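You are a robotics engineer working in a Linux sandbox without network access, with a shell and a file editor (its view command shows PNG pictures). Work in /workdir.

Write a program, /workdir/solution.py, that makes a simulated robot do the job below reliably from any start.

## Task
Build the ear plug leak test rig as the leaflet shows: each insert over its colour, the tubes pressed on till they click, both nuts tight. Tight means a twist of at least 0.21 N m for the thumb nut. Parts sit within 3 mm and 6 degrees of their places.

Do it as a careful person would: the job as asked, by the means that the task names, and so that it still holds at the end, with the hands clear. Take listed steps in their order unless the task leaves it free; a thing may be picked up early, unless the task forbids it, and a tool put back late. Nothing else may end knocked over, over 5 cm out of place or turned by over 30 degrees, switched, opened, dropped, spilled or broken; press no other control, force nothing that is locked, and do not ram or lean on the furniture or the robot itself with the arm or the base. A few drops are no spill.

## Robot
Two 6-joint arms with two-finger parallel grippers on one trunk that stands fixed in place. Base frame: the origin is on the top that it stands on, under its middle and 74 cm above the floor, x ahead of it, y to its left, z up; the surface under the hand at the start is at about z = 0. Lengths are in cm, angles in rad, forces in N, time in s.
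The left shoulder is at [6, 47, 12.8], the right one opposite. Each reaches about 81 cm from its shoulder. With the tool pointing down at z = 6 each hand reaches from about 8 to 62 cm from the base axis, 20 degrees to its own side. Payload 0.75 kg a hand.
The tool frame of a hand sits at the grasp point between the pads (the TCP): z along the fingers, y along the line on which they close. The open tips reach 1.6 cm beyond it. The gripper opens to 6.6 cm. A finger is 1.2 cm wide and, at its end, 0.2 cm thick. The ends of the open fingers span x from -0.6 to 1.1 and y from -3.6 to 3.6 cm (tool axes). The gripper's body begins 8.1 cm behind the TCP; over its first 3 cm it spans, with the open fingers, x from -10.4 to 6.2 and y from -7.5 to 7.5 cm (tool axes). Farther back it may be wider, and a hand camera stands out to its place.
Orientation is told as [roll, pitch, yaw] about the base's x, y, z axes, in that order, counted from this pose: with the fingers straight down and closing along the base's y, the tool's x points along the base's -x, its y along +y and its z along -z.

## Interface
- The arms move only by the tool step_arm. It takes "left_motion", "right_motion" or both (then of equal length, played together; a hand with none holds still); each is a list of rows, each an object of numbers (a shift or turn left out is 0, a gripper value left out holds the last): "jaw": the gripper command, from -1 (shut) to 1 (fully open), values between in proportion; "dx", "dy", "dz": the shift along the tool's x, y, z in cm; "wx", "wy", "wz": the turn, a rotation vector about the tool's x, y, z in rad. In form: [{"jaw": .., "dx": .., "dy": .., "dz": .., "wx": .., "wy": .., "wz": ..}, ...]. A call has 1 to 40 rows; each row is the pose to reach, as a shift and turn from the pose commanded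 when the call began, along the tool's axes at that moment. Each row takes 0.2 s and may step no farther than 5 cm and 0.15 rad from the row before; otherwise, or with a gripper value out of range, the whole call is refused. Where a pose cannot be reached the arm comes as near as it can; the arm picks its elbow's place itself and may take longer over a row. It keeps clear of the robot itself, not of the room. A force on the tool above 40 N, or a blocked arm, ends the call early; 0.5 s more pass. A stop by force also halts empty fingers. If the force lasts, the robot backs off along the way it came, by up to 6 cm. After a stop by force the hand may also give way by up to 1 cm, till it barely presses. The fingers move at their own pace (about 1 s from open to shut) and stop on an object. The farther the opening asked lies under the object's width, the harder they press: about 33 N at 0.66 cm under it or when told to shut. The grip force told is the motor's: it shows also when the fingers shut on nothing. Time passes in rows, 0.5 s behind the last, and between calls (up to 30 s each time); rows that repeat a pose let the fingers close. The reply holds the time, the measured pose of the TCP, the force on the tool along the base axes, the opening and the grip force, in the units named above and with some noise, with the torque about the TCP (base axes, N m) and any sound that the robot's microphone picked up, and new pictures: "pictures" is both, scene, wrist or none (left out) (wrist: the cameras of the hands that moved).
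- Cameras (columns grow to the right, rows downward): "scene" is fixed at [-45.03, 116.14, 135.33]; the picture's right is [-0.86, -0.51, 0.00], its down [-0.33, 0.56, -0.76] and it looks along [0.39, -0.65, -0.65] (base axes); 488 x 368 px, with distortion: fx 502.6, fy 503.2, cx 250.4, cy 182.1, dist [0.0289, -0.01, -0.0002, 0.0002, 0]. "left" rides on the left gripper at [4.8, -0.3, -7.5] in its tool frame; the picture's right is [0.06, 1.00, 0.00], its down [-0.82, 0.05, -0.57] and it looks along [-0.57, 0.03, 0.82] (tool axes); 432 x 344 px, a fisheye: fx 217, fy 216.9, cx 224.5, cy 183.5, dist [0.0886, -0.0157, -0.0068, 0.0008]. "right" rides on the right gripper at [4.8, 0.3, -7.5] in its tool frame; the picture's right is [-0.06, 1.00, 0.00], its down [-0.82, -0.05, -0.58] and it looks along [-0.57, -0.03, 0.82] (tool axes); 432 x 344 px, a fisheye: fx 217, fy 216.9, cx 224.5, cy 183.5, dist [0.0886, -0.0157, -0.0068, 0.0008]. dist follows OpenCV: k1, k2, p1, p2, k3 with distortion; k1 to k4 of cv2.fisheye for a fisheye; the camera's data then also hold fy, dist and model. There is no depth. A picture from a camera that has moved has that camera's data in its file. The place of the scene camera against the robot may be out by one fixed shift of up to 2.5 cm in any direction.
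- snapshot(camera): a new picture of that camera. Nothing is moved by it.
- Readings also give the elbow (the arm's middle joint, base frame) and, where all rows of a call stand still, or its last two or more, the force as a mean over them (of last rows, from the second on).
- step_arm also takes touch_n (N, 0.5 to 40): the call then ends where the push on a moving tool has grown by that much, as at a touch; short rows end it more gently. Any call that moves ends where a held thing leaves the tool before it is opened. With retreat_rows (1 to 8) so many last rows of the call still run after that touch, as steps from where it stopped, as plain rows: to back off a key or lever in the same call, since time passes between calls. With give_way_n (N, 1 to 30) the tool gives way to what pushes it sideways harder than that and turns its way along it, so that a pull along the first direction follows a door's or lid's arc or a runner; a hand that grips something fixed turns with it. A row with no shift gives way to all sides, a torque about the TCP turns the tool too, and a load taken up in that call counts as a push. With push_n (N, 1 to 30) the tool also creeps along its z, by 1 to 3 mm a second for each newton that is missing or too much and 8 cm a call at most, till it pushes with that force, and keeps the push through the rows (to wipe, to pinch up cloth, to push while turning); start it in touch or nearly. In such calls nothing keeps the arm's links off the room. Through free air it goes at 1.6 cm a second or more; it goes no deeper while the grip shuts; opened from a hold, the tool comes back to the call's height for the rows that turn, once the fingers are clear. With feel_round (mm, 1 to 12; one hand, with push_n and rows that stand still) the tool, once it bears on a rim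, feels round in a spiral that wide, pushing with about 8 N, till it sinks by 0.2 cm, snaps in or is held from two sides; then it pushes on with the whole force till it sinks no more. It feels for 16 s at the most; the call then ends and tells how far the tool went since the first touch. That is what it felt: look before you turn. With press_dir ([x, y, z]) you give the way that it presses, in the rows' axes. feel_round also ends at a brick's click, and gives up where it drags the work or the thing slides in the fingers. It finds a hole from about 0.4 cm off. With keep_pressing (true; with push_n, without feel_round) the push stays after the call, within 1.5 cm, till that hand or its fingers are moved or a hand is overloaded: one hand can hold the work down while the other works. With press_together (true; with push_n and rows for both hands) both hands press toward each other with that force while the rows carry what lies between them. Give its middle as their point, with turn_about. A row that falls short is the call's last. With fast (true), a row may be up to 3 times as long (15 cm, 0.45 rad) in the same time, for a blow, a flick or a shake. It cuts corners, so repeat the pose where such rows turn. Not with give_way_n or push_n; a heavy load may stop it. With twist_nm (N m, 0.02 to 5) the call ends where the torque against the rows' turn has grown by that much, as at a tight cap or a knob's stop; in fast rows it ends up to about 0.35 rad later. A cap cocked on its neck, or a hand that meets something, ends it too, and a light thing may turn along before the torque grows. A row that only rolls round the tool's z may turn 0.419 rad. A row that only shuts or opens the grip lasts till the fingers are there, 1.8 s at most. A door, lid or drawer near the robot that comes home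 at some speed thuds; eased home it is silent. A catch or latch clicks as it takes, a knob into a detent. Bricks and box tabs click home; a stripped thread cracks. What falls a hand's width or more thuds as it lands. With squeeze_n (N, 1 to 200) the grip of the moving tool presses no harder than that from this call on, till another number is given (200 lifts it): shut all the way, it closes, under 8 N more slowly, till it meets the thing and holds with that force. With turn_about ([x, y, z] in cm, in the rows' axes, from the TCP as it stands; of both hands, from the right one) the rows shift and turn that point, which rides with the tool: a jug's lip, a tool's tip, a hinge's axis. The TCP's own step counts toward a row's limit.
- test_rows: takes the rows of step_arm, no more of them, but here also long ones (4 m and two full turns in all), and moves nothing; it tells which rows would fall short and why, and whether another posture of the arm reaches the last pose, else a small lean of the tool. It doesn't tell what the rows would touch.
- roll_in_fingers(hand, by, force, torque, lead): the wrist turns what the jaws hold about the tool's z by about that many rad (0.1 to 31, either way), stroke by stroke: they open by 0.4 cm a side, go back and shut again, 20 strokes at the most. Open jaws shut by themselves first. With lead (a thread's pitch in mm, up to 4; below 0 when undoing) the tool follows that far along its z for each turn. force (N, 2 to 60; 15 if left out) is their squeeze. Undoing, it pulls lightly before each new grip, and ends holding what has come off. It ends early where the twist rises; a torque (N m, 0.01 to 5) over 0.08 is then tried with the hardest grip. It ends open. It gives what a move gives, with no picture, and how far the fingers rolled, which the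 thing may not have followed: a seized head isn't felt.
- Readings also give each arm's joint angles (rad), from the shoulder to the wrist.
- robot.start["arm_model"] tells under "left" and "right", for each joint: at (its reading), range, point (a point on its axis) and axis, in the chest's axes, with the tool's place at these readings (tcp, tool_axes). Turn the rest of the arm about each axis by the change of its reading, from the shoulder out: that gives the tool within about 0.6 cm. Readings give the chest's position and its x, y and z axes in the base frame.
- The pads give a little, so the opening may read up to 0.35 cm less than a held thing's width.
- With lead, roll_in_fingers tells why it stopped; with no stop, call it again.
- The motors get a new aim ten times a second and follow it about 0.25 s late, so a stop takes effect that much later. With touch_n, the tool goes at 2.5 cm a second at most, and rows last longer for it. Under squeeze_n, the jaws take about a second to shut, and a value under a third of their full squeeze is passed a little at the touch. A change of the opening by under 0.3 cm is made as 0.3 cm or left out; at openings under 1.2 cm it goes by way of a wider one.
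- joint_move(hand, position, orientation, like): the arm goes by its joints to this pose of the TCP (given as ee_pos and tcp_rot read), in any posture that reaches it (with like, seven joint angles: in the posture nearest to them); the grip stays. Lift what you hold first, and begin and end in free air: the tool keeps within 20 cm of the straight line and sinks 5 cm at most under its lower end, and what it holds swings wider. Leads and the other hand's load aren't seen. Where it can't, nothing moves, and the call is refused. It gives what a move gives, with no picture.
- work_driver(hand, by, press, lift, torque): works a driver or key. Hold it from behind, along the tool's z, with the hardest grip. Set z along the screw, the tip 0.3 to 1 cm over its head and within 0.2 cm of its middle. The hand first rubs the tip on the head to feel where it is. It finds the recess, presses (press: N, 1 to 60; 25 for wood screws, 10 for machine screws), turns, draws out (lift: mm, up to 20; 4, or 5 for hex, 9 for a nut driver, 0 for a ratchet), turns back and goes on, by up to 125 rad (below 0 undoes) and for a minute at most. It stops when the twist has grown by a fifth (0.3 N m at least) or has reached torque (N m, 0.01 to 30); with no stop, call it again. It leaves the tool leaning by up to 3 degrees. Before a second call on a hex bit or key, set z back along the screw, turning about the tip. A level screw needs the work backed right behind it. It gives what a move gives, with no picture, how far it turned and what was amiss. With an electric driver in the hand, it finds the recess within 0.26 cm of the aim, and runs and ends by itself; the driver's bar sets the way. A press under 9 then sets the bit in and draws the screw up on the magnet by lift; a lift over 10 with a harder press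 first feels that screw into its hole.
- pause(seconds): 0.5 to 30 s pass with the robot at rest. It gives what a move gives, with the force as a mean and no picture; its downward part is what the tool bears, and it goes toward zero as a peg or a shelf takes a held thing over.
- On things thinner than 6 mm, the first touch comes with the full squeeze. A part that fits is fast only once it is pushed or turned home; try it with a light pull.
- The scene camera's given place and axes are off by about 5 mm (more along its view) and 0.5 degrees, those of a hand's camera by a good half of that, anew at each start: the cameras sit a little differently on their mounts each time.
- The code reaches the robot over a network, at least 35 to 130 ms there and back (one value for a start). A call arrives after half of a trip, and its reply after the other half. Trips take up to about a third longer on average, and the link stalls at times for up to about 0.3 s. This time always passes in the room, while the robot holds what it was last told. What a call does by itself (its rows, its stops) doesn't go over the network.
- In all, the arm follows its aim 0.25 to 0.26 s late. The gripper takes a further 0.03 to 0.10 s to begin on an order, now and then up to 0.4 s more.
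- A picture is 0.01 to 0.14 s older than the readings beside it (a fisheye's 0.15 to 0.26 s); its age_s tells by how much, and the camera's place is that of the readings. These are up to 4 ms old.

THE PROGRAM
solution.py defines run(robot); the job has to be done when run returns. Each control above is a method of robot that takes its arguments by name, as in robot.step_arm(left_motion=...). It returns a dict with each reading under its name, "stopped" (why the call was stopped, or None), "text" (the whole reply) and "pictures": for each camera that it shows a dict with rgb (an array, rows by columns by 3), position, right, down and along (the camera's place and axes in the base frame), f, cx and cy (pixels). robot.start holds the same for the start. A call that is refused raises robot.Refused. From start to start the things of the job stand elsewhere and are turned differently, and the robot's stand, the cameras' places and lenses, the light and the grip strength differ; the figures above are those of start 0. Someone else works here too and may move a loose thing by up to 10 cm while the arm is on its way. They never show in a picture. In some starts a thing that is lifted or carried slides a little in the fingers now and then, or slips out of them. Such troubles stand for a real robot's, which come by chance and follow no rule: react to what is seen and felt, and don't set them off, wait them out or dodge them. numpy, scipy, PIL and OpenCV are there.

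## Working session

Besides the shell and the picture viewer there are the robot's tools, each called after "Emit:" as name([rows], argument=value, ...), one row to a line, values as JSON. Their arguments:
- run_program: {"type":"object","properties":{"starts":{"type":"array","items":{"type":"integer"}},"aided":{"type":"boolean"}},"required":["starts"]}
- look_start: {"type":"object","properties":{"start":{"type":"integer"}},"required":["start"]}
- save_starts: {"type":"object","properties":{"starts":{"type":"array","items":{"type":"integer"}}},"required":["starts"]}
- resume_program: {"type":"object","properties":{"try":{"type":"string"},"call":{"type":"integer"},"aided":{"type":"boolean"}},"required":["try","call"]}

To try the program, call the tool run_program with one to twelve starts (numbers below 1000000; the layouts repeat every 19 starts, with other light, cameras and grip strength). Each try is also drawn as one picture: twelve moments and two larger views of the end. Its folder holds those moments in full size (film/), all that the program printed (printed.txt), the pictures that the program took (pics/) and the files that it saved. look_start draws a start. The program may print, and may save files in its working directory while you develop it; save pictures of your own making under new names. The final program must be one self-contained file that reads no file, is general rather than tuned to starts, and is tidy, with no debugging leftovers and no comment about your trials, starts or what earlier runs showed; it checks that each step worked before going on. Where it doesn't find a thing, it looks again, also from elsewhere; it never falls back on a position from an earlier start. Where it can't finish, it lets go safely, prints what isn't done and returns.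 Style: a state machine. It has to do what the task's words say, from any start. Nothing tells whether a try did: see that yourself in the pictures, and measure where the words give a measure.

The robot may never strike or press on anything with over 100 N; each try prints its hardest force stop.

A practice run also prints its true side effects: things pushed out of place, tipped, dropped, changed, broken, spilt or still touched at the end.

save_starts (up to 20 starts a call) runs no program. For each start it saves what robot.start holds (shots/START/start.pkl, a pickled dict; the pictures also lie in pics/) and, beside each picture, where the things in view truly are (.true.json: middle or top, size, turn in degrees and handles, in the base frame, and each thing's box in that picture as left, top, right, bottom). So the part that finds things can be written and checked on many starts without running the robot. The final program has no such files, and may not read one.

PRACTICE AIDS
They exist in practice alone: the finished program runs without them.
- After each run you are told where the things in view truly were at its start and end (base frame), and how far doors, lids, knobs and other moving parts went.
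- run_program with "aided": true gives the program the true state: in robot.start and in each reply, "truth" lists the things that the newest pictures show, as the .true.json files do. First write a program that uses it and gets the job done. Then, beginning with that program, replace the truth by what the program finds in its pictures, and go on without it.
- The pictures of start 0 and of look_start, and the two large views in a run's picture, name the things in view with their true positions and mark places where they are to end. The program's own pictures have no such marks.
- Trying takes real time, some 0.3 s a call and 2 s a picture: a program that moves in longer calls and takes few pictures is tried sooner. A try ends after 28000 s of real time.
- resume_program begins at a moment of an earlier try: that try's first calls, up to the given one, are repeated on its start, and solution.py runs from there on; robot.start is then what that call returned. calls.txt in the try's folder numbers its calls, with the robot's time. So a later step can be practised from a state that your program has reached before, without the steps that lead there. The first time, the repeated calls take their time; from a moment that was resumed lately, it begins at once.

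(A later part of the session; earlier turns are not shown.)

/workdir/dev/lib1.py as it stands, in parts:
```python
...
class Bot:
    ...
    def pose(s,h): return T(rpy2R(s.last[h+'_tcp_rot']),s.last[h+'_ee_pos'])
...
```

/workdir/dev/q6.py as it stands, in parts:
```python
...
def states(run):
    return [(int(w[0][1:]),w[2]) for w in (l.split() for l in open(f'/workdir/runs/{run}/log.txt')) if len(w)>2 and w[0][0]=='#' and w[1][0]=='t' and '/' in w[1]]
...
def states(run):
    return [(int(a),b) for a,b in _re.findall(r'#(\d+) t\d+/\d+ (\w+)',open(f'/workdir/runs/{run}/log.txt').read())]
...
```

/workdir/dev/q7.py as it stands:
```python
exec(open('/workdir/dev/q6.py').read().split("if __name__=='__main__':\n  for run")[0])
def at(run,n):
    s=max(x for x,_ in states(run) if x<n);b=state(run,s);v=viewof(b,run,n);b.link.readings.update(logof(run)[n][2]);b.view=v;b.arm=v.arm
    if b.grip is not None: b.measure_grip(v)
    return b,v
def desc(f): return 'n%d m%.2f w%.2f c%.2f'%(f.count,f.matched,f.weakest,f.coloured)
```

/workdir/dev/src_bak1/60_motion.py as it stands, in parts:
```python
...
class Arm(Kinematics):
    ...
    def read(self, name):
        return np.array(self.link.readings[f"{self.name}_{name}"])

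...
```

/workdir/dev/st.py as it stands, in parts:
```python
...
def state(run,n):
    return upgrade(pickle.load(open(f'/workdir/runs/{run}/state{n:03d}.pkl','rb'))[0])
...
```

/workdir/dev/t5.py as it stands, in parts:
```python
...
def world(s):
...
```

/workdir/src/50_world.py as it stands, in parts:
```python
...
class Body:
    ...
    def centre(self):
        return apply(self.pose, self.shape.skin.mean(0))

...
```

```bash
cd /workdir; cat src/50_world.py
```

```text
# ------------------------------------------------------------------------------------- world

@dataclass(eq=False)
class Body:
    kind: str
    tone: str
    pose: np.ndarray
    seat: np.ndarray = None  # its pose on the base, once it is part of the rig
    fallen: bool = False     # it may lie on something else
    sightings: list = field(default_factory=list)  # (arm, joints, mount, fit) since it last moved

    def __post_init__(self):
        self.shape = SHAPES[self.kind]

    @property
    def centre(self):
        return apply(self.pose, self.shape.skin.mean(0))

    def freedom(self):
        """How far it may be from its reckoned pose: turns about the x, y and z of the table, and shifts along them."""
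        lean = 1.0 if self.fallen and self.kind not in TIPPED else 1e-5
        return lean, lean, 1.0, 30, 30, 30 if self.fallen else 1e-5

    def settle(self):
        """Takes a fallen thing to rest on the bare table, unless it shows to lie higher."""
        pose, rest, skin = self.pose, RESTING[self.kind][0], self.shape.skin
        if self.kind not in TIPPED:
            x, y = (self.pose @ inv(rest))[:2, 0]
            pose = shift(*self.centre[:2]) @ turn(z=np.arctan2(y, x)) @ rest
        pose = shift(z=-apply(pose, skin)[:, 2].min()) @ pose
        if (apply(self.pose, skin) - apply(pose, skin))[:, 2].max() < 0.6:
            self.pose, self.fallen = pose, False

    def evidence(self):
        return sum(fit.count * (fit.matched - 0.25) for *_, fit in self.sightings)

    def is_near(self, pose):
        """Whether the pose lies within 3 mm and 6 degrees of this one."""
        swing = untwist(inv(self.pose) @ pose)[:3 if self.shape.boxes else 2]
        return norm(apply(pose, self.shape.skin.mean(0)) - self.centre) < 0.3 and norm(swing) < 0.1


# How each thing lies on the table: its pose from the middle of its footprint, and that footprint.
LYING_TUBE = shift(x=-4.0, z=1.55) @ turn(y=np.pi / 2)
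LEANING_LEAFLET = shift(y=-4.0) @ turn(x=1.222)
RESTING = {"leaflet": (LEANING_LEAFLET, 42.0, 8.0), "deck": (np.eye(4), 22.4, 5.0), "bar": (np.eye(4), 22.4, 4.0),
           "tray": (np.eye(4), 15.6, 4.4), "tube": (LYING_TUBE, 8.0, 3.2), "insert": (np.eye(4), 3.4, 3.4),
           "nut": (np.eye(4), 2.6, 2.6)}
# The same for things that have fallen so that they stand on edge or on end.
UPENDED = {"deck": (shift(y=0.5, z=2.5) @ turn(x=np.pi / 2), 22.4, 2.4), "tube": (np.eye(4), 3.4, 3.4),
           "bar": (shift(y=0.6, z=2.0) @ turn(x=np.pi / 2), 22.4, 2.2)}
TIPPED = {"insert": (53, 90, 122.5), "nut": (90, 180)}  # the other tilts at which a part comes to rest, in degrees
INVENTORY = [(kind, "grey") for kind in ("leaflet", "deck", "bar", "tray", "tube", "tube", "tube")]
INVENTORY += [("insert", colour) for colour in LABELS] + [("nut", "brass")] * 2
CELL = 0.4
GRID = np.stack(np.meshgrid(np.arange(-16, 68, CELL), np.arange(-64, 64, CELL), [1.0]), -1)[:, :, 0]


def resting_poses(kind):
    """For each way in which a thing can lie, the usual one first: the poses about the origin that differ."""
    rest, length, width = RESTING[kind]
    ways = [[turn(z=yaw) @ rest for yaw in np.arange(1 if length == width else 8) * np.pi / 8]]
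    for tilt in TIPPED.get(kind, ()):
        skin = apply(turn(y=np.radians(tilt)), SHAPES[kind].skin)
        rest = shift(-skin[:, 0].mean(), 0, -skin[:, 2].min()) @ turn(y=np.radians(tilt))
        ways.append([turn(z=yaw) @ rest for yaw in np.arange(1 if tilt == 180 else 8) * np.pi / 4])
    return ways


class TopView:
    """Several views merged into a plan of the table, to find things by their footprints."""

    def __init__(self, views, tall):
        cells = GRID.reshape(-1, 3)
        self.votes = {name: np.zeros(len(cells)) for name in [*TONES, "dark", "all"]}
        for view in views:
            camera = view.camera()
            local = apply(inv(camera), cells)
            pixels = view.project(local)
            seen = (local[:, 2] > 0) & view.pick(view.clear, pixels) & (norm(local) < 2.2 * camera[2, 3])
            for body in tall:
                eye = apply(inv(body.pose), camera[:3, 3])
                seen[seen] = ~body.shape.hides(eye, apply(inv(body.pose), cells[seen]), grow=0.5)
            weight = seen * (camera[2, 3] / norm(local)) ** 4
            tones = view.pick(view.tones, pixels)
            for name, index in TONE_INDEX.items():
                self.votes[name] += weight * (tones == index)
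            self.votes["dark"] += weight * (tones == TONE_INDEX["grey"]) * (view.pick(view.colour, pixels)[:, 2] < -0.3)
            self.votes["all"] += weight
        self.known = self.votes["all"] > 0

    def erase(self, body):
        self.known &= body.shape.distance(apply(inv(body.pose), GRID.reshape(-1, 3))) > 0.8

    def candidates(self, kind, tone, count, rest, length, width):
        """The likeliest poses of a thing that rests in the given way, best first."""
        votes = {"bar": self.votes["dark"], "deck": self.votes["grey"] - self.votes["dark"]}.get(kind, self.votes[tone])
        share = (self.known * votes / (self.votes["all"] + 1e-9)).reshape(GRID.shape[:2]).astype(np.float32)
        known = self.known.reshape(share.shape).astype(np.float32)
        reach = int((np.hypot(length, width) / 2 + 2.5) / CELL)
        x, y = np.meshgrid(*[CELL * np.arange(-reach, reach + 1)] * 2)
        yaws = [0.0] if length == width else np.arange(-np.pi, 0, 2.0 / max(length, 15))
        best, best_yaw = np.zeros(share.shape), np.zeros(share.shape)
        for yaw in yaws:
            along, across = x * np.cos(yaw) + y * np.sin(yaw), y * np.cos(yaw) - x * np.sin(yaw)
            outside = np.maximum(abs(along) - length / 2, abs(across) - width / 2)
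            border = (outside > 0.3) & (outside < 1.8) & ((across < 0) | (kind != "leaflet"))
            inner, outer = ((zone / zone.sum()).astype(np.float32) for zone in (outside < 0, border))
            blur = [cv2.filter2D(layer, -1, zone, borderType=cv2.BORDER_CONSTANT)
                    for layer, zone in ((share, inner), (known, inner), (share, outer), (known, outer))]
            score = blur[0] / np.maximum(blur[1], 0.75) - blur[2] / np.maximum(blur[3], 0.5)
            best_yaw[score > best] = yaw
            best = np.maximum(best, score)
        for _ in range(count):
            cell = np.unravel_index(best.argmax(), best.shape)
            if best[cell] < 0.4:
                return
            yield shift(*GRID[cell][:2]) @ turn(z=best_yaw[cell]) @ rest
            best[norm(GRID - GRID[cell]) < 0.3 * length + 2] = 0


class World:
    """Where the things are, and the calibration of both arms, from all the pictures so far."""

    def __init__(self, arms):
        self.arms = arms
        self.base = None
        self.bodies = []   # the base and every part that is not in a hand
        self.retired = []  # things as they lay before they moved: these still calibrate
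        self.unfound = list(INVENTORY)
        self.last_seen = {}

    def loose(self, kind, tone):
        return [body for body in self.bodies if (body.kind, body.tone) == (kind, tone) and body.seat is None]

    def seated(self, kind, seat):
        """The part of this kind that stands at the seat, or None."""
        return next((body for body in self.bodies
                     if body.kind == kind and body.seat is not None and norm((body.seat - seat)[:2, 3]) < 1), None)

    def fitter(self, view, body, doubt=0.4, tilt=0.015, camera=None):
        """The fitter for a standing thing near its known pose."""
        to_camera = inv(view.camera() if camera is None else camera)
        blockers = [(other.shape, to_camera @ other.pose) for other in self.bodies if other is not body] + view.loads
        yaw = min(1.5 * doubt / np.ptp(body.shape.skin, axis=0).max(), 0.3)
        axes = to_camera @ shift(*body.centre[:2], body.pose[2, 3])
        sigma = (tilt, tilt, yaw, doubt, doubt, min(doubt, 0.3 + 10 * tilt))
        return Fitter(view, body.shape, body.tone, to_camera @ body.pose, axes, sigma, blockers)

    def note(self, view, body, fit):
        body.sightings.append((view.arm, view.joints, view.mount, fit))

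    def forget(self, body):
        """The thing has moved or may have: its earlier sightings no longer place it."""
        if body.sightings:
            self.retired.append(copy.copy(body))
        body.sightings = []

    def solve(self, rounds=2):
        """Gauss-Newton over the calibration and the poses of all things seen on the table."""
        things = [body for body in self.bodies + self.retired if body.sightings]
        slot = {arm: 18 * k + np.arange(18) for k, arm in enumerate(self.arms)}
        size = 18 * len(self.arms)
        for _ in range(rounds):
            hessian = np.diag(np.hstack([CALIBRATION_SIGMA] * len(self.arms) + [body.freedom() for body in things]) ** -2)
            gradient = hessian @ np.r_[np.concatenate([arm.errors for arm in self.arms]), np.zeros(6 * len(things))]
            for k, body in enumerate(things):
                to_body, sliding = adjoint(inv(body.pose)), adjoint(shift(*body.centre))
                for arm, joints, mount, fit in body.sightings:
                    camera, by_errors = arm.camera(joints, mount)
                    miss = untwist(inv(fit.pose) @ inv(camera) @ body.pose) - fit.target
                    jacobian = to_body @ np.hstack([-by_errors, sliding])
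                    weighted = jacobian.T @ fit.information / (1 + miss @ fit.information @ miss / 16)
                    index = np.r_[slot[arm], size + 6 * k + np.arange(6)]
                    hessian[np.ix_(index, index)] += weighted @ jacobian
                    gradient[index] += weighted @ miss
            step = -np.linalg.solve(hessian, gradient)
            for arm in self.arms:
                arm.errors = arm.errors + step[slot[arm]]
            for body, move in zip(things, step[size:].reshape(-1, 6)):
                body.pose = shift(*body.centre) @ twist(move) @ shift(*-body.centre) @ body.pose
        self.move_rig(self.base.pose)

    def move_rig(self, pose):
        self.base.pose = pose
        for body in self.bodies:
            if body.seat is not None:
                body.pose = self.base.pose @ body.seat

    @staticmethod
    def bases_from_labels(view):
        """The poses of the base that pairs of blue and green patches suggest."""
        camera = view.camera()
        cells = GRID.reshape(-1, 3) + (0, 0, BASE_TOP - 1.0)
        local = apply(inv(camera), cells)
        pixels = view.project(local)
        tones = np.where(view.pick(view.clear, pixels) & (norm(local) < 55), view.pick(view.tones, pixels), 0)
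        spots = []
        for colour in ("blue", "green"):
            patches = (tones == TONE_INDEX[colour]).reshape(GRID.shape[:2]).astype(np.uint8)
            _, _, stats, middles = cv2.connectedComponentsWithStats(cv2.dilate(patches, np.ones((3, 3))))
            spots.append(GRID[0, 0, :2] + CELL * middles[1:][stats[1:, cv2.CC_STAT_AREA] > 25])
        return [shift(*(blue + green) / 2) @ turn(z=np.arctan2(*(green - blue)[::-1])) @ shift(y=-LABEL_Y)
                for blue, green in itertools.product(*spots) if abs(norm(green - blue) - 10.4) < 1.5]

    def find_base(self, views):
        """Locks on to the base by its labels, which gives the first calibration."""
        for view in views:
            for pose in self.bases_from_labels(view):
                fit = self.fitter(view, Body("base", "grey", pose), 0.5, 0.04).run(thorough=True)
                if fit.good() and fit.count > 120 and fit.matched > 0.7:
                    if self.base is None:
                        self.base = Body("base", "grey", pose)
                        self.bodies.insert(0, self.base)
                    self.note(view, self.base, fit)
                    self.solve(4)
                    break

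    def join(self, plate):
        """A plate on the posts has no play, so its edges count as the base's from now on."""
        self.bodies.remove(plate)
        self.base.shape = self.base.shape.topped_with(plate.shape, plate.seat[2, 3])

    def refind_base(self, view):
        """Moves the rig to another place, if the view shows it there clearly better."""
        known, unmoved = self.base.pose, self.fitter(view, self.base).run()
        for pose in [known] + self.bases_from_labels(view):
            self.move_rig(pose)
            fit = self.fitter(view, self.base, 1.0).run(thorough=True)
            if fit.sure() and fit.beats(unmoved):
                self.forget(self.base)
                self.note(view, self.base, fit)
                self.solve(4)
                return
        self.move_rig(known)

    def sight(self, views, body, doubt, tilt=0.015):
        """Notes the thing in each view that shows it well; tells in how many it should have shown."""
        chances = 0
        for view in sorted(views, key=lambda view: norm(view.camera()[:3, 3] - body.centre)):
            camera = view.camera()
            local = apply(inv(camera), body.centre)
            if norm(local) < 2.2 * camera[2, 3] and (body.kind in ("base", "leaflet") or
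                                                     view.pick(view.clear, view.project(local))):
                fit = self.fitter(view, body, doubt, tilt).run()
                chances += fit.count >= 20
                if fit.good():
                    self.note(view, body, fit)
        return chances

    def recognise(self, views, guess):
        """Adds a thing near the guess if the views bear it out, and gives it. A fallen one may lie any way up."""
        trials, doubt, tilt = [guess], 2.0 if guess.kind == "leaflet" else 0.7, 0.015
        if guess.fallen and guess.kind in TIPPED:
            trials = [Body(guess.kind, guess.tone, shift(*guess.centre[:2]) @ pose, fallen=True)
                      for way in resting_poses(guess.kind) for pose in way]
        elif guess.fallen:
            doubt, tilt = 1.2, 0.08
        chances = {body: self.sight(views, body, doubt, tilt) for body in trials}
        body = max(trials, key=Body.evidence)
        if not any(fit.whole for *_, fit in body.sightings) or len(body.sightings) < 0.4 * chances[body]:
            return None
        self.unfound.remove((body.kind, body.tone))
        self.bodies.append(body)
        self.solve(3)
        if body.fallen:
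            body.settle()
            self.solve()
        return body

    def detect(self, views, wanted, fallen=False):
        """Adds those of the wanted things that the views show, and gives them."""
        plan = TopView(views, [body for body in self.bodies if body.kind in ("base", "leaflet") or body.seat is not None])
        for body in self.bodies:
            plan.erase(body)
        found = []
        for (kind, tone), count in Counter(wanted).items():
            ways = [RESTING[kind]] + ([UPENDED[kind]] if fallen and kind in UPENDED else [])
            for pose in itertools.chain(*(plan.candidates(kind, tone, count + 3, *way) for way in ways)):
                if count and (body := self.recognise(views, Body(kind, tone, pose, fallen=fallen))):
                    plan.erase(body)
                    found.append(body)
                    count -= 1
        return found

    def resight(self, views):
        """Fits everything afresh in the views, now that the calibration is better."""
        for body in self.bodies:
            earlier, body.sightings = body.sightings, []
            self.sight(views, body, 0.3)
            body.sightings = body.sightings or earlier
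        self.solve(3)

    def update(self, view):
        """Checks the standing things against a new view. Gives those that it showed; drops those that are gone."""
        camera, shown = view.camera(), []
        for body in [body for body in self.bodies if body.seat is None and norm(body.centre - camera[:3, 3]) < 42]:
            fitter = self.fitter(view, body)
            fit = fitter.run()
            if fit.plausible():
                miss = untwist(inv(fit.pose) @ fitter.guess) - fit.target
                moved = miss @ fit.information @ miss > 60
                if moved and not (fit.sure() if body is self.base else fit.good()):
                    continue
                if moved:
                    self.forget(body)
                if fit.good():
                    self.note(view, body, fit)
                if fit.good() or body is not self.base:
                    shown.append(body)
            elif (body.kind in WIDTH and fitter.share(fitter.guess, "table") > 0.6
                  and norm(body.centre - camera[:3, 3]) < 2 * camera[2, 3]):
                self.lose(body)
        self.solve()
        return shown

    def base_as_seen(self, view):
        """The base's pose as the newest view has it: the calibration leaves a millimetre or so in each posture."""
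        fit, to_camera = self.base.sightings[-1][-1], inv(view.camera())
        miss = untwist(inv(fit.pose) @ to_camera @ self.base.pose) - fit.target
        scatter = adjoint(inv(fit.pose)) * ([0.004] * 3 + [0.15] * 3)
        gain = scatter @ scatter.T @ fit.information
        return self.base.pose @ twist(-np.linalg.solve(np.eye(6) + gain, gain @ miss))

    def remove(self, body):
        self.forget(body)
        self.bodies.remove(body)

    def lose(self, body):
        if body in self.bodies:
            self.remove(body)
        self.unfound.append((body.kind, body.tone))
        self.last_seen[body.kind, body.tone] = body.centre
```

```bash
cd /workdir; cat src/80_builder.py | sed -n 1,330p
```

```text
# ------------------------------------------------------------------------------------ the job

@dataclass(eq=False)
class Step:
    """One part's way into the rig."""
    verb: str
    kind: str
    tone: str
    seat: np.ndarray  # its pose on the base
    ledges: tuple     # the heights above that at which it may catch on a rim
    torque: float = 0  # for a nut that is on its post already: how tight it is to be made, in N m

    def __str__(self):
        name = f"{self.tone} insert" if self.kind == "insert" else self.kind
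        return f"{self.verb} the {name} at x = {self.seat[0, 3]:.1f}"


# Torques as the wrist reads them: the aim for a nut, and the least that will do. The wrist's own friction is
# 0.03 N m of that, and a nut resists undoing with about four fifths of the rest.
TIGHT, JUST_TIGHT = 0.39, 0.32
INSERTS = [Step("fit", "insert", colour, shift(x=x, z=5.6), (1.0,)) for colour, x in LABELS.items()]
TUBES = [Step("fit", "tube", "grey", shift(x=x, z=8.0), (0.9,)) for x in LABELS.values()]
STEPS = [Step("fit", "tray", "grey", shift(z=BASE_TOP), (0.6,)),
         Step("fit", "deck", "grey", shift(z=5.6), (POST_TOP - 5.6, THREAD_END - 5.6)),
         *INSERTS,
         # A jolt may throw a bare insert out of its hole, so each is checked again before its tube goes on.
         *(step for insert, tube in zip(INSERTS, TUBES) for step in (replace(insert, verb="check"), tube)),
         Step("fit", "bar", "grey", shift(z=15.8), (POST_TOP - 15.8, THREAD_END - 15.8)),
         *(Step("fit", "nut", "brass", shift(x=x, z=NUT_START), (POST_TOP - NUT_START,)) for x in POSTS),
         *(Step("tighten", "nut", "brass", shift(x=x, z=NUT_END), (), torque)
           for x, torque in zip(POSTS[::-1] * 2, (0.11, TIGHT, TIGHT)))]
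PLATES = ("deck", "bar")
FEET = {kind: np.array([[-x, 0, 0], [x, 0, 0]]) for kind, x in (("tray", 7.8), ("deck", POSTS[1]), ("bar", POSTS[1]))}
PECKS = np.vstack([np.zeros((2, 3)), ring(0.09, 5), np.zeros(3), ring(0.19, 8)])[:, :2]
# Tool poses of the left arm from which its camera sees the table: position, yaw, pitch.
SURVEY = [((36, 32, 27), 0.0, -0.15), ((18, 28, 27), -0.2, -0.3), ((17, 9, 27), -0.5, -0.15), ((22, 7, 27), 0.1, 0.35),
          ((31, 9, 27), -0.3, 0.0), ((31, 13, 26), -1.5, 0.3), ((39, 17, 27), -2.2, 0.2), ((44, 20, 28), -0.7, 0.1)]
PARKING = ((30, 44, 28), 0.0, 0.0)
SEARCH_TARGETS = np.array([(x, y, 0) for x in (4, 22, 40) for y in (-36, -12, 12, 36)])
STROKE = 5.0       # of the wrist, on a nut
POST_REACH = 50.0  # from a shoulder: how far out an upright hand works on a nut with ease
TOWS = np.vstack([np.zeros(3)] + [ring(radius, 16) for radius in (1.2, 2.4, 3.6)])
MAX_SETBACKS = 10  # for one step


def mirrored(arm, position, yaw, pitch):
    return pointing_down(np.multiply(position, (1, arm.side, 1)), yaw * arm.side, pitch)


class Builder:
    """The state machine. Each state is a method that gives the next state."""

    def __init__(self, robot):
        self.link = Link(robot)
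        self.arms = [Arm(name, self.link) for name in ("left", "right")]
        self.arm = self.arms[0]                   # the arm at work; the other one is parked
        self.world = World(self.arms)
        self.todo, self.setbacks = list(STEPS), 0
        self.chosen = []                          # the arms and grips that this step has tried
        self.space = Space([])
        self.table_colour = self.view = None
        self.part = self.pick = self.drop = None  # the part at hand, and where it is taken and left
        self.spot = None                          # its place on the table, if it goes there first
        self.grip = self.pinch = None             # the tool in the held part's frame: last seen, and as taken
        self.grip_seen, self.grip_tries = False, 0
        self.aside = np.zeros(2)                  # from the seat as reckoned to the seat as last seen

    def run(self):
        state = self.survey
        while state:
            try:
                state = state()
            except Setback as setback:
                state = self.after(setback)
        print("Not done: " + "; ".join(map(str, self.todo)) if self.todo else "The rig is built.")

    def after(self, setback):
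        print(f"Setback{f' ({self.step})' if self.todo else ''}: {setback}")
        self.setbacks += 1
        if self.setbacks <= MAX_SETBACKS:
            return self.recover
        return {1: self.give_up, 2: self.give_up, 3: self.set_down_here}.get(self.setbacks - MAX_SETBACKS)

    @property
    def step(self):
        return self.todo[0]

    def load(self):
        return None if self.grip is None else apply(inv(self.grip), self.part.shape.skin)

    def holding(self):
        return abs(self.arm.opening - WIDTH[self.part.kind] + 0.15) < 0.45

    def place(self):
        return shift(*self.aside) @ self.world.base.pose @ self.step.seat if self.spot is None else self.spot

    def goal(self):
        """The tool's pose with the part in its next place."""
        return self.place() @ self.drop.symmetry @ self.grip

    # -- moving

    def travel(self, goal):
        self.arm.glide(self.space.route(self.arm, self.arm.joints, goal, self.arm.opening, self.load()))

    def park(self):
        goal = self.arm.joints_for(mirrored(self.arm, *PARKING))
        if abs(self.arm.joints - goal).max() > 0.15:
            self.travel(goal)

    def engage(self, arm):
        if arm is not self.arm:
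            self.park()
            self.arm = arm

    def withdraw(self):
        """Straight up into free air."""
        arm = self.arm
        arm.anchor()
        height = self.space.headroom(arm, FULL_OPENING if self.grip is None else arm.opening, self.load())
        if height:
            arm.straight(shift(z=height) @ arm.tool(arm.joints), 0.4)

    # -- looking

    def take_view(self):
        self.view = View(self.arm, self.arm.rest(5, picture=True))
        if self.table_colour is not None:
            self.view.classify(self.table_colour)
        return self.view

    def look(self):
        """Takes a picture, measures what the hand holds and checks the table. Gives the things it showed."""
        view, world = self.take_view(), self.world
        if self.grip is not None:
            self.measure_grip(view)
        shown = world.update(view)
        if world.base in shown and self.todo:
            self.aside = ((world.base_as_seen(view) - world.base.pose) @ self.step.seat)[:2, 3]
        return shown

    def look_at(self, target, rank, lowest=22.0):
        """Looks at a point from the easiest side, or from another one for a higher rank."""
        arms = self.arms if self.grip is None else [self.arm]
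        options = [(cost + (arm is not self.arm), arm, joints) for arm in arms
                   for cost, joints in self.space.lookouts(arm, target, self.load(), lowest)]
        if not options:
            return []
        _, arm, joints = sorted(options, key=lambda option: option[0])[2 * rank % len(options)]
        self.engage(arm)
        self.travel(joints)
        if self.grip is None:
            arm.set_opening(FULL_OPENING, 4)
        return self.look()

    def measure_grip(self, view):
        """Fits the held part as it was pinched, or farther afield where that shows clearly better: it may slide."""
        to_camera, held = inv(view.arm.mount()), inv(self.pinch)
        centred = shift(held[0, 3], 0, held[2, 3]) @ turn(y=np.arctan2(held[0, 2], held[2, 2]))
        blockers = [(body.shape, inv(view.camera()) @ body.pose) for body in self.world.bodies]

        def fit_near(swing, slack, doubt):
            guess = shift(z=1.0) @ turn(y=swing) @ shift(z=-1.0) @ centred
            return Fitter(view.between_fingers(), self.part.shape, self.part.tone, to_camera @ guess,
                          to_camera @ shift(z=1.0), (0.01, slack, 0.01, doubt, 0.05, doubt), blockers).run()

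        tight, loose = (0.01, 0.02) if self.part.kind == "nut" else (0.02, 0.1)
        fit = fit_near(0, tight, 0.05)
        for enough, swings, slack, doubt in ((0.85, [0], loose, 0.3), (0.6, spread(-0.8, 0.8, 0.2), 0.1, 0.7)):
            if fit.matched < enough or not fit.plausible():
                other = max((fit_near(swing, slack, doubt) for swing in swings), key=Fit.merit)
                if other.beats(fit):
                    fit, self.pinch = other, inv(view.arm.mount() @ other.pose)
        self.grip_seen = fit.plausible()
        if self.grip_seen:
            self.grip = inv(view.arm.mount() @ fit.pose)
        view.loads = [(self.part.shape, to_camera @ inv(self.grip))]

    def insist_on_grip(self):
        if not (self.grip_seen and self.holding()):
            raise Setback("the part does not show in the hand")

    def vantage(self, near):
        """Joints close to the pose from which the camera sees much of the base past the load."""
        arm, options = self.arm, []
        for radius, lift in itertools.product((0, 5, 10, 15), (0, 4)):
            for offset in ring(radius, 8 if radius else 1):
                joints = arm.joints_for(shift(*offset + (0, 0, lift)) @ near)
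                if joints is not None and self.space.clearance(arm, joints, arm.opening, self.load()) >= FREE_AIR:
                    fitter = self.world.fitter(self.view, self.world.base, camera=arm.tool(joints) @ arm.mount())
                    options.append((min(len(fitter.edges(fitter.guess).points), 220) - 4 * (radius + lift), joints))
        return max(options, key=lambda option: option[0], default=(0, self.drop.top))[1]

    # -- states: finding things

    def survey(self):
        """Sweeps both cameras over the table; from other angles after a setback."""
        views, veer = [], 0.35 * np.sin(2 * self.setbacks)
        for arm in self.arms:
            x, y, _ = arm.tool(arm.joints)[:3, 3]
            if abs(y) < 20:
                arm.glide(arm.path([pointing_down((x - 2, y + 3 * arm.side, 26))]))
            arm.glide(arm.path([mirrored(arm, *PARKING)]), jaw=1)
        for self.arm in self.arms:
            for position, yaw, pitch in SURVEY:
                self.arm.glide(self.arm.path([mirrored(self.arm, position, yaw + veer, pitch)]))
                views.append(self.take_view())
            self.arm.glide(self.arm.path([mirrored(self.arm, *PARKING)]))
        self.table_colour = np.median(np.vstack([view.colour[:140][view.clear[:140]][::7] for view in views]), axis=0)
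        for view in views:
            view.classify(self.table_colour)
        self.world.find_base(views)
        if self.world.base is None:
            raise Setback("the base is nowhere to be seen")
        self.world.resight(views)
        self.world.detect(views, self.world.unfound)
        for arm in self.arms:
            arm.mount_doubt = 8
        for view in views:
            view.clear = view.clear_of_fingers()
        self.world.resight(views)
        return self.plan

    def missing(self):
        """The parts that are not found, the one that is needed now first."""
        parts = [item for item in self.world.unfound if item[0] in WIDTH]
        return sorted(parts, key=lambda item: item != (self.step.kind, self.step.tone))

    def search(self):
        """Looks for a missing part: where it was last, from several sides, and then all over the table."""
        world, wanted, views = self.world, self.missing()[0], [self.view]
        self.space = Space(world.bodies)
        last = world.last_seen.get(wanted, world.base.centre) * (1, 1, 0)
        targets = [(last, rank + self.setbacks) for rank in range(3)]
        targets += [(target, 0) for target in sorted(SEARCH_TARGETS, key=lambda target: norm(target - last))]
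        for target, rank in targets:
            self.look_at(target, rank)
            views.append(self.view)
            for part in world.detect(views[-3:], [wanted], fallen=True):
                if self.inspect(part):
                    return self.plan
                views.clear()
        raise Setback(f"the {wanted[1]} {wanted[0]} is nowhere to be seen")

    def inspect(self, part):
        """Looks closely from three sides at what seems to be the part. Gives it as it lies, or None."""
        views, self.space = [], Space(self.world.bodies)
        self.world.bodies.remove(part)
        self.world.unfound.append((part.kind, part.tone))
        for rank in range(3):
            self.look_at(part.centre, rank, lowest=16.0 if part.kind in TIPPED else 22.0)
            views.append(self.view)
        return self.world.recognise(views, Body(part.kind, part.tone, part.pose, fallen=True))

    def find_rig(self):
        """Looks for the base from several sides, with the part in the hand."""
        for rank in range(5):
            self.world.refind_base(self.view)
            self.space = Space(self.world.bodies)
            if self.world.base in self.look_at(self.world.base.centre, rank):
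                return self.arrive
        raise Setback("the base is nowhere to be seen")

    # -- states: bringing a part to its place

    def step_for(self, part):
        return next(step for step in self.todo if (step.kind, step.tone) == (part.kind, part.tone))

    def space_without(self, part, steps=()):
        """The room round a part, once these steps are done."""
        to_come = [Body(step.kind, step.tone, self.world.base.pose @ step.seat) for step in steps]
        return Space([body for body in self.world.bodies if body is not part] + to_come)

    def picks(self, space, part):
        return space.stations(self.arms, part.kind, part.pose, LIFT, GRIPS[part.kind])

    def drops(self, space, step, grips=None):
        place = self.world.base.pose @ step.seat
        return space.stations(self.arms, step.kind, place, step.ledges[0] + 1.0, grips or GRIPS[step.kind])

    def plan(self):
        """Decides what is to be done next for the step at hand."""
        if not self.todo:
            return self.finish
        if self.grip is not None:
            return self.reroute
        if seated := self.world.seated(self.step.kind, self.step.seat):
            self.part = seated
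            return self.tighten if self.step.torque else self.check
        if self.missing() and (self.setbacks < 2 or not self.world.loose(self.step.kind, self.step.tone)):
            return self.search
        return self.look_ahead if self.step.kind in ("deck", "tube", "bar") and self.setbacks < 2 else self.choose

    def look_ahead(self):
        """Moves a part that is needed later to a free spot, if the growing rig would put it out of reach."""
        for part in self.world.bodies:
            if part.kind in WIDTH and part.seat is None and norm((part.centre - self.world.base.centre)[:2]) < 25:
                step = self.step_for(part)
                later = self.space_without(part, self.todo[:self.todo.index(step)])
                if step is not self.step and not later.reaches(self.arms, part):
                    self.part, self.space = part, self.space_without(part)
                    if len(self.chosen) < 4 and (picks := self.picks(self.space, part)):
                        self.pick, self.drop, self.spot = later.relay(part.kind, picks, self.drops(later, step))
                        return self.approach
        return self.choose

    def choose(self):
        """Chooses a part, an arm and a grip; and a spot on the way, if no one grip serves both ends."""
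        plans = []
        for part in self.world.loose(self.step.kind, self.step.tone):
            space = self.space_without(part)
            picks, drops = self.picks(space, part), self.drops(space, self.step)
            for key in picks:
                picks[key].cost += 2 * self.chosen.count(key) * (self.setbacks > 1)
            plans.append((space.direct(picks, drops), part, space, picks, drops))
        (_, self.pick, self.drop), self.part, self.space, picks, drops = min(plans, key=lambda plan: (plan[0][0], not plan[3]))
        self.spot = None
        if not drops or len(self.chosen) > 2 * MAX_SETBACKS:
            raise Setback("no grip brings the part to its place")
        if not picks:
            return self.dislodge
        if self.pick is None:
            self.pick, self.drop, self.spot = self.space.relay(self.step.kind, picks, drops)
        return self.approach

    def dislodge(self):
        """Pushes a part that no grip reaches with the fingertips; it is then looked for anew."""
        part, others, self.space = self.part, self.space, Space(self.world.bodies)
        arm, top, start, way = others.shove(self.arms, part, self.space)
        self.chosen.append((arm, None))
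```

```bash
cd /workdir; cat > dev/q15.py <<'E'
exec(open('/workdir/dev/q7.py').read())
run=sys.argv[1]
for n,_ in states(run)[:int(sys.argv[2])]:
    b=state(run,n)
    print(n,[(x.kind[:4],x.centre.round(1).tolist(),round(float(np.degrees(np.arctan2(x.pose[1,0],x.pose[0,0])))),len(x.sightings)) for x in b.world.bodies if x.kind in('leaflet','tube','base')],b.world.unfound)
E
python dev/q15.py 071_start101 14; head -c 3500 runs/071_start101/log.txt
```

```text
0 [] [('leaflet', 'grey'), ('deck', 'grey'), ('bar', 'grey'), ('tray', 'grey'), ('tube', 'grey'), ('tube', 'grey'), ('tube', 'grey'), ('insert', 'blue'), ('insert', 'orange'), ('insert', 'green'), ('nut', 'brass'), ('nut', 'brass')]
39 [('base', [33.9, -13.7, 4.9], 149, 15), ('leaf', [56.5, -9.3, 13.1], -91, 13), ('tube', [62.8, -57.1, 1.5], 155, 1), ('tube', [28.3, -31.8, 1.5], 52, 9), ('tube', [44.7, -9.5, 1.5], -125, 7)] []
39 [('base', [33.9, -13.7, 4.9], 149, 15), ('leaf', [56.5, -9.3, 13.1], -91, 13), ('tube', [62.8, -57.1, 1.5], 155, 1), ('tube', [28.3, -31.8, 1.5], 52, 9), ('tube', [44.7, -9.5, 1.5], -125, 7)] []
39 [('base', [33.9, -13.7, 4.9], 149, 15), ('leaf', [56.5, -9.3, 13.1], -91, 13), ('tube', [62.8, -57.1, 1.5], 155, 1), ('tube', [28.3, -31.8, 1.5], 52, 9), ('tube', [44.7, -9.5, 1.5], -125, 7)] []
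42 [('base', [33.9, -13.7, 4.9], 149, 16), ('leaf', [56.5, -9.4, 13.1], -91, 13), ('tube', [62.8, -57.1, 1.5], 155, 1), ('tube', [28.3, -31.8, 1.5], 52, 9), ('tube', [44.7, -9.5, 1.5], -125, 7)] []
50 [('base', [33.9, -13.7, 4.9], 149, 17), ('leaf', [56.4, -9.4, 13.1], -91, 13), ('tube', [62.8, -57.1, 1.5], 155, 1), ('tube', [28.3, -31.8, 1.5], 52, 9), ('tube', [44.6, -9.5, 1.5], -125, 7)] []
52 [('base', [33.9, -13.7, 4.9], 149, 18), ('leaf', [56.5, -9.3, 13.1], -91, 13), ('tube', [62.8, -57.0, 1.5], 155, 1), ('tube', [28.3, -31.8, 1.5], 52, 10), ('tube', [44.7, -9.5, 1.5], -125, 7)] []
54 [('base', [33.9, -13.7, 4.9], 149, 18), ('leaf', [56.8, -8.2, 13.1], -90, 1), ('tube', [62.8, -57.1, 1.5], 155, 1), ('tube', [28.3, -31.8, 1.5], 52, 11), ('tube', [44.7, -9.5, 1.5], -125, 8)] []
62 [('base', [33.9, -13.7, 4.9], 149, 19), ('leaf', [56.7, -8.0, 13.1], -91, 2), ('tube', [62.8, -57.0, 1.5], 155, 1), ('tube', [28.3, -31.8, 1.5], 52, 12), ('tube', [44.7, -9.5, 1.5], -125, 8)] []
69 [('base', [33.9, -13.7, 4.9], 149, 20), ('leaf', [56.7, -8.0, 13.1], -91, 3), ('tube', [62.8, -57.0, 1.5], 155, 1), ('tube', [28.3, -31.8, 1.5], 52, 13), ('tube', [44.7, -9.5, 1.5], -125, 9)] []
69 [('base', [33.9, -13.7, 4.9], 149, 20), ('leaf', [56.7, -8.0, 13.1], -91, 3), ('tube', [62.8, -57.0, 1.5], 155, 1), ('tube', [28.3, -31.8, 1.5], 52, 13), ('tube', [44.7, -9.5, 1.5], -125, 9)] []
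69 [('base', [33.9, -13.7, 4.9], 149, 20), ('leaf', [56.7, -8.0, 13.1], -91, 3), ('tube', [62.8, -57.0, 1.5], 155, 1), ('tube', [28.3, -31.8, 1.5], 52, 13), ('tube', [44.7, -9.5, 1.5], -125, 9)] []
69 [('base', [33.9, -13.7, 4.9], 149, 20), ('leaf', [56.7, -8.0, 13.1], -91, 3), ('tube', [62.8, -57.0, 1.5], 155, 1), ('tube', [28.3, -31.8, 1.5], 52, 13), ('tube', [44.7, -9.5, 1.5], -125, 9)] []
69 [('base', [33.9, -13.7, 4.9], 149, 20), ('leaf', [56.7, -8.0, 13.1], -91, 3), ('tube', [62.8, -57.0, 1.5], 155, 1), ('tube', [28.3, -31.8, 1.5], 52, 13), ('tube', [44.7, -9.5, 1.5], -125, 9)] []
#0 t0/0 survey fit the tray at x = 0.0
   unfound []
#39 t119/214 plan fit the tray at x = 0.0
#39 t119/214 choose fit the tray at x = 0.0
    right [ 11.63 -10.18   1.3 ] cost 0.6 1.7 tilt -14 h 5.5 10.6 
#39 t119/216 approach fit the tray at x = 0.0
   #42 look Btn
#42 t153/237 grasp fit the tray at x = 0.0
   #50 look Bn grip d [ 0.1  0.4  0.  -1.  -0.2  1. ]
#50 t173/252 carry fit the tray at x = 0.0
   #52 look Btiin
#52 t182/263 arrive fit the tray at x = 0.0
   #54 look lbtti miss [[0.52, 0.33, 10.67], [0.63, 0.52, 10.7]] Fz -1.5
#54 t189/271 seat fit the tray at x = 0.0
   #61 look Blt miss [[-1.13, 0.94, 0.2], [-1.02, 1.14, 0.15]] Fz -0.5
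#62 t202/288 release fit the tray at x = 0.0
   #69 look Bltti
#69 t215/300 plan fit the tray at x = 0.0
#69 t215/300 check fit the tray at x = 0.0
#69 t215/303 advance fit the tray at x = 0.0
#69 t215/303 plan fit the deck at x = 0.0
#69 t215/303 look_ahead fit the deck at x = 0.0
#69 t215/317 choose fit the deck at x = 0.0
    left [34.6  29.31  0.5 ] cost 0.6 0.6 tilt -0 h 5.5 5.5 [14. -6.]
#69 t215/325 approach fit the deck at x = 0.0
   #73 look di
#73 t234/338 grasp fit the deck at x = 0.0
   #81 look i
#81 t252/351 carry fit the deck at x = 0.0
#81 t252/351 arrive fit the deck at x = 0.0
   #83 look B miss [[-0.49, 0.68, 5.14], [-0.14, 0.54, 4.96]] Fz -2.7
#83 t263/363 seat fit the deck at x = 0.0
#89 t278/376 release fit the deck at x = 0.0
   #96 look Bd
#96 t290/386 plan fit the deck at x = 0.0
#96 t290/386 look_ahead fit the deck at x = 0.0
#96 t290/390 choose fit the deck at x = 0.0
    right [14.02 -5.97  0.5 ] cost 0.7 1.8 tilt -14 h 5.5 15.9 
#96 t290/392 approach fit the deck at x = 0.0
   #100 look Biind
#100 t313/408 grasp fit the deck at x = 0.0
   #108 look Bi grip d [0.4 0.  0.1 0.8 0.3 0.2]
#108 t329/422 carry fit the deck at x = 0.0
   #110 look Bii
#110 t338/430 arrive fit the deck at x = 0.0
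   #112 look ltti miss [[-0.33, -0.67, 15.88], [-0.52, -0.99, 15.9]] Fz -1.9
#112 t343/437 seat fit the deck at x = 0.0
   #119 look lbtti miss [[-0.13, -0.04, 13.09], [-0.26, -0.26, 13.08]] Fz -3.2
   #125 look lbtti miss [[-0.23, 0.01, 10.68], [-0.16, 0.14, 10.66]] Fz -3.1
#136 t403/506 tow fit the deck at x = 0.0
#136 t403/507 release fit the deck at x = 0.0
   #143 look Bltti
#143 t418/519 plan fit the deck at x = 0.0
#143 t418/519 check fit the deck at x = 0.0
#143 t418/521 advance fit the deck at x = 0.0
#143 t418/521 plan fit the blue insert at x = -5.2
#143 t418/521 choose fit the blue insert at x = -5.2
    right [34.62  8.83  2.33] cost 0.9 3.0 tilt -25 h 5.5 3.5 
#143 t418/526 approach fit the blue insert at x = -5.2
   #146 look iinn
#146 t431/535 grasp fit the blue insert at x = -5.2
   #154 look n grip d [ 0.2  1.   0.2 -0.2 -0.1  0.2]
#154 t451/552 carry fit the blue insert at x = -5.2
   #156 look Bltt
#156 t459/562 arrive fit the blue insert at x = -5.2
   #158 look Blbtt miss [[0.3, 0.97, 3.59]] Fz -0.4
#158 t465/569 seat fit the blue insert at x = -5.2
   #163 look Blbtt miss [[0.37, 0.25, 0.62]] Fz -1.6
#164 t477/583 release fit the blue insert at x = -5.2
   #171 look Blbtt
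#171 t488/593 plan fit the blue insert at x = -5.2
#171 t488/593 check fit the blue insert at x = -5.2
#171 t488/594 advance fit the blue insert at x = -5.2
#171 t488/594 plan fit the orange insert at x = 0.0
#171 t488/594 choose fit the orange insert at x = 0.0
    right [ 19.64 -30.7    2.33] cost 1.0 2.7 tilt -12 h 5.5 5.0 
#171 t488/596 approach fit the orange insert at x = 0.0
   #175 l
```

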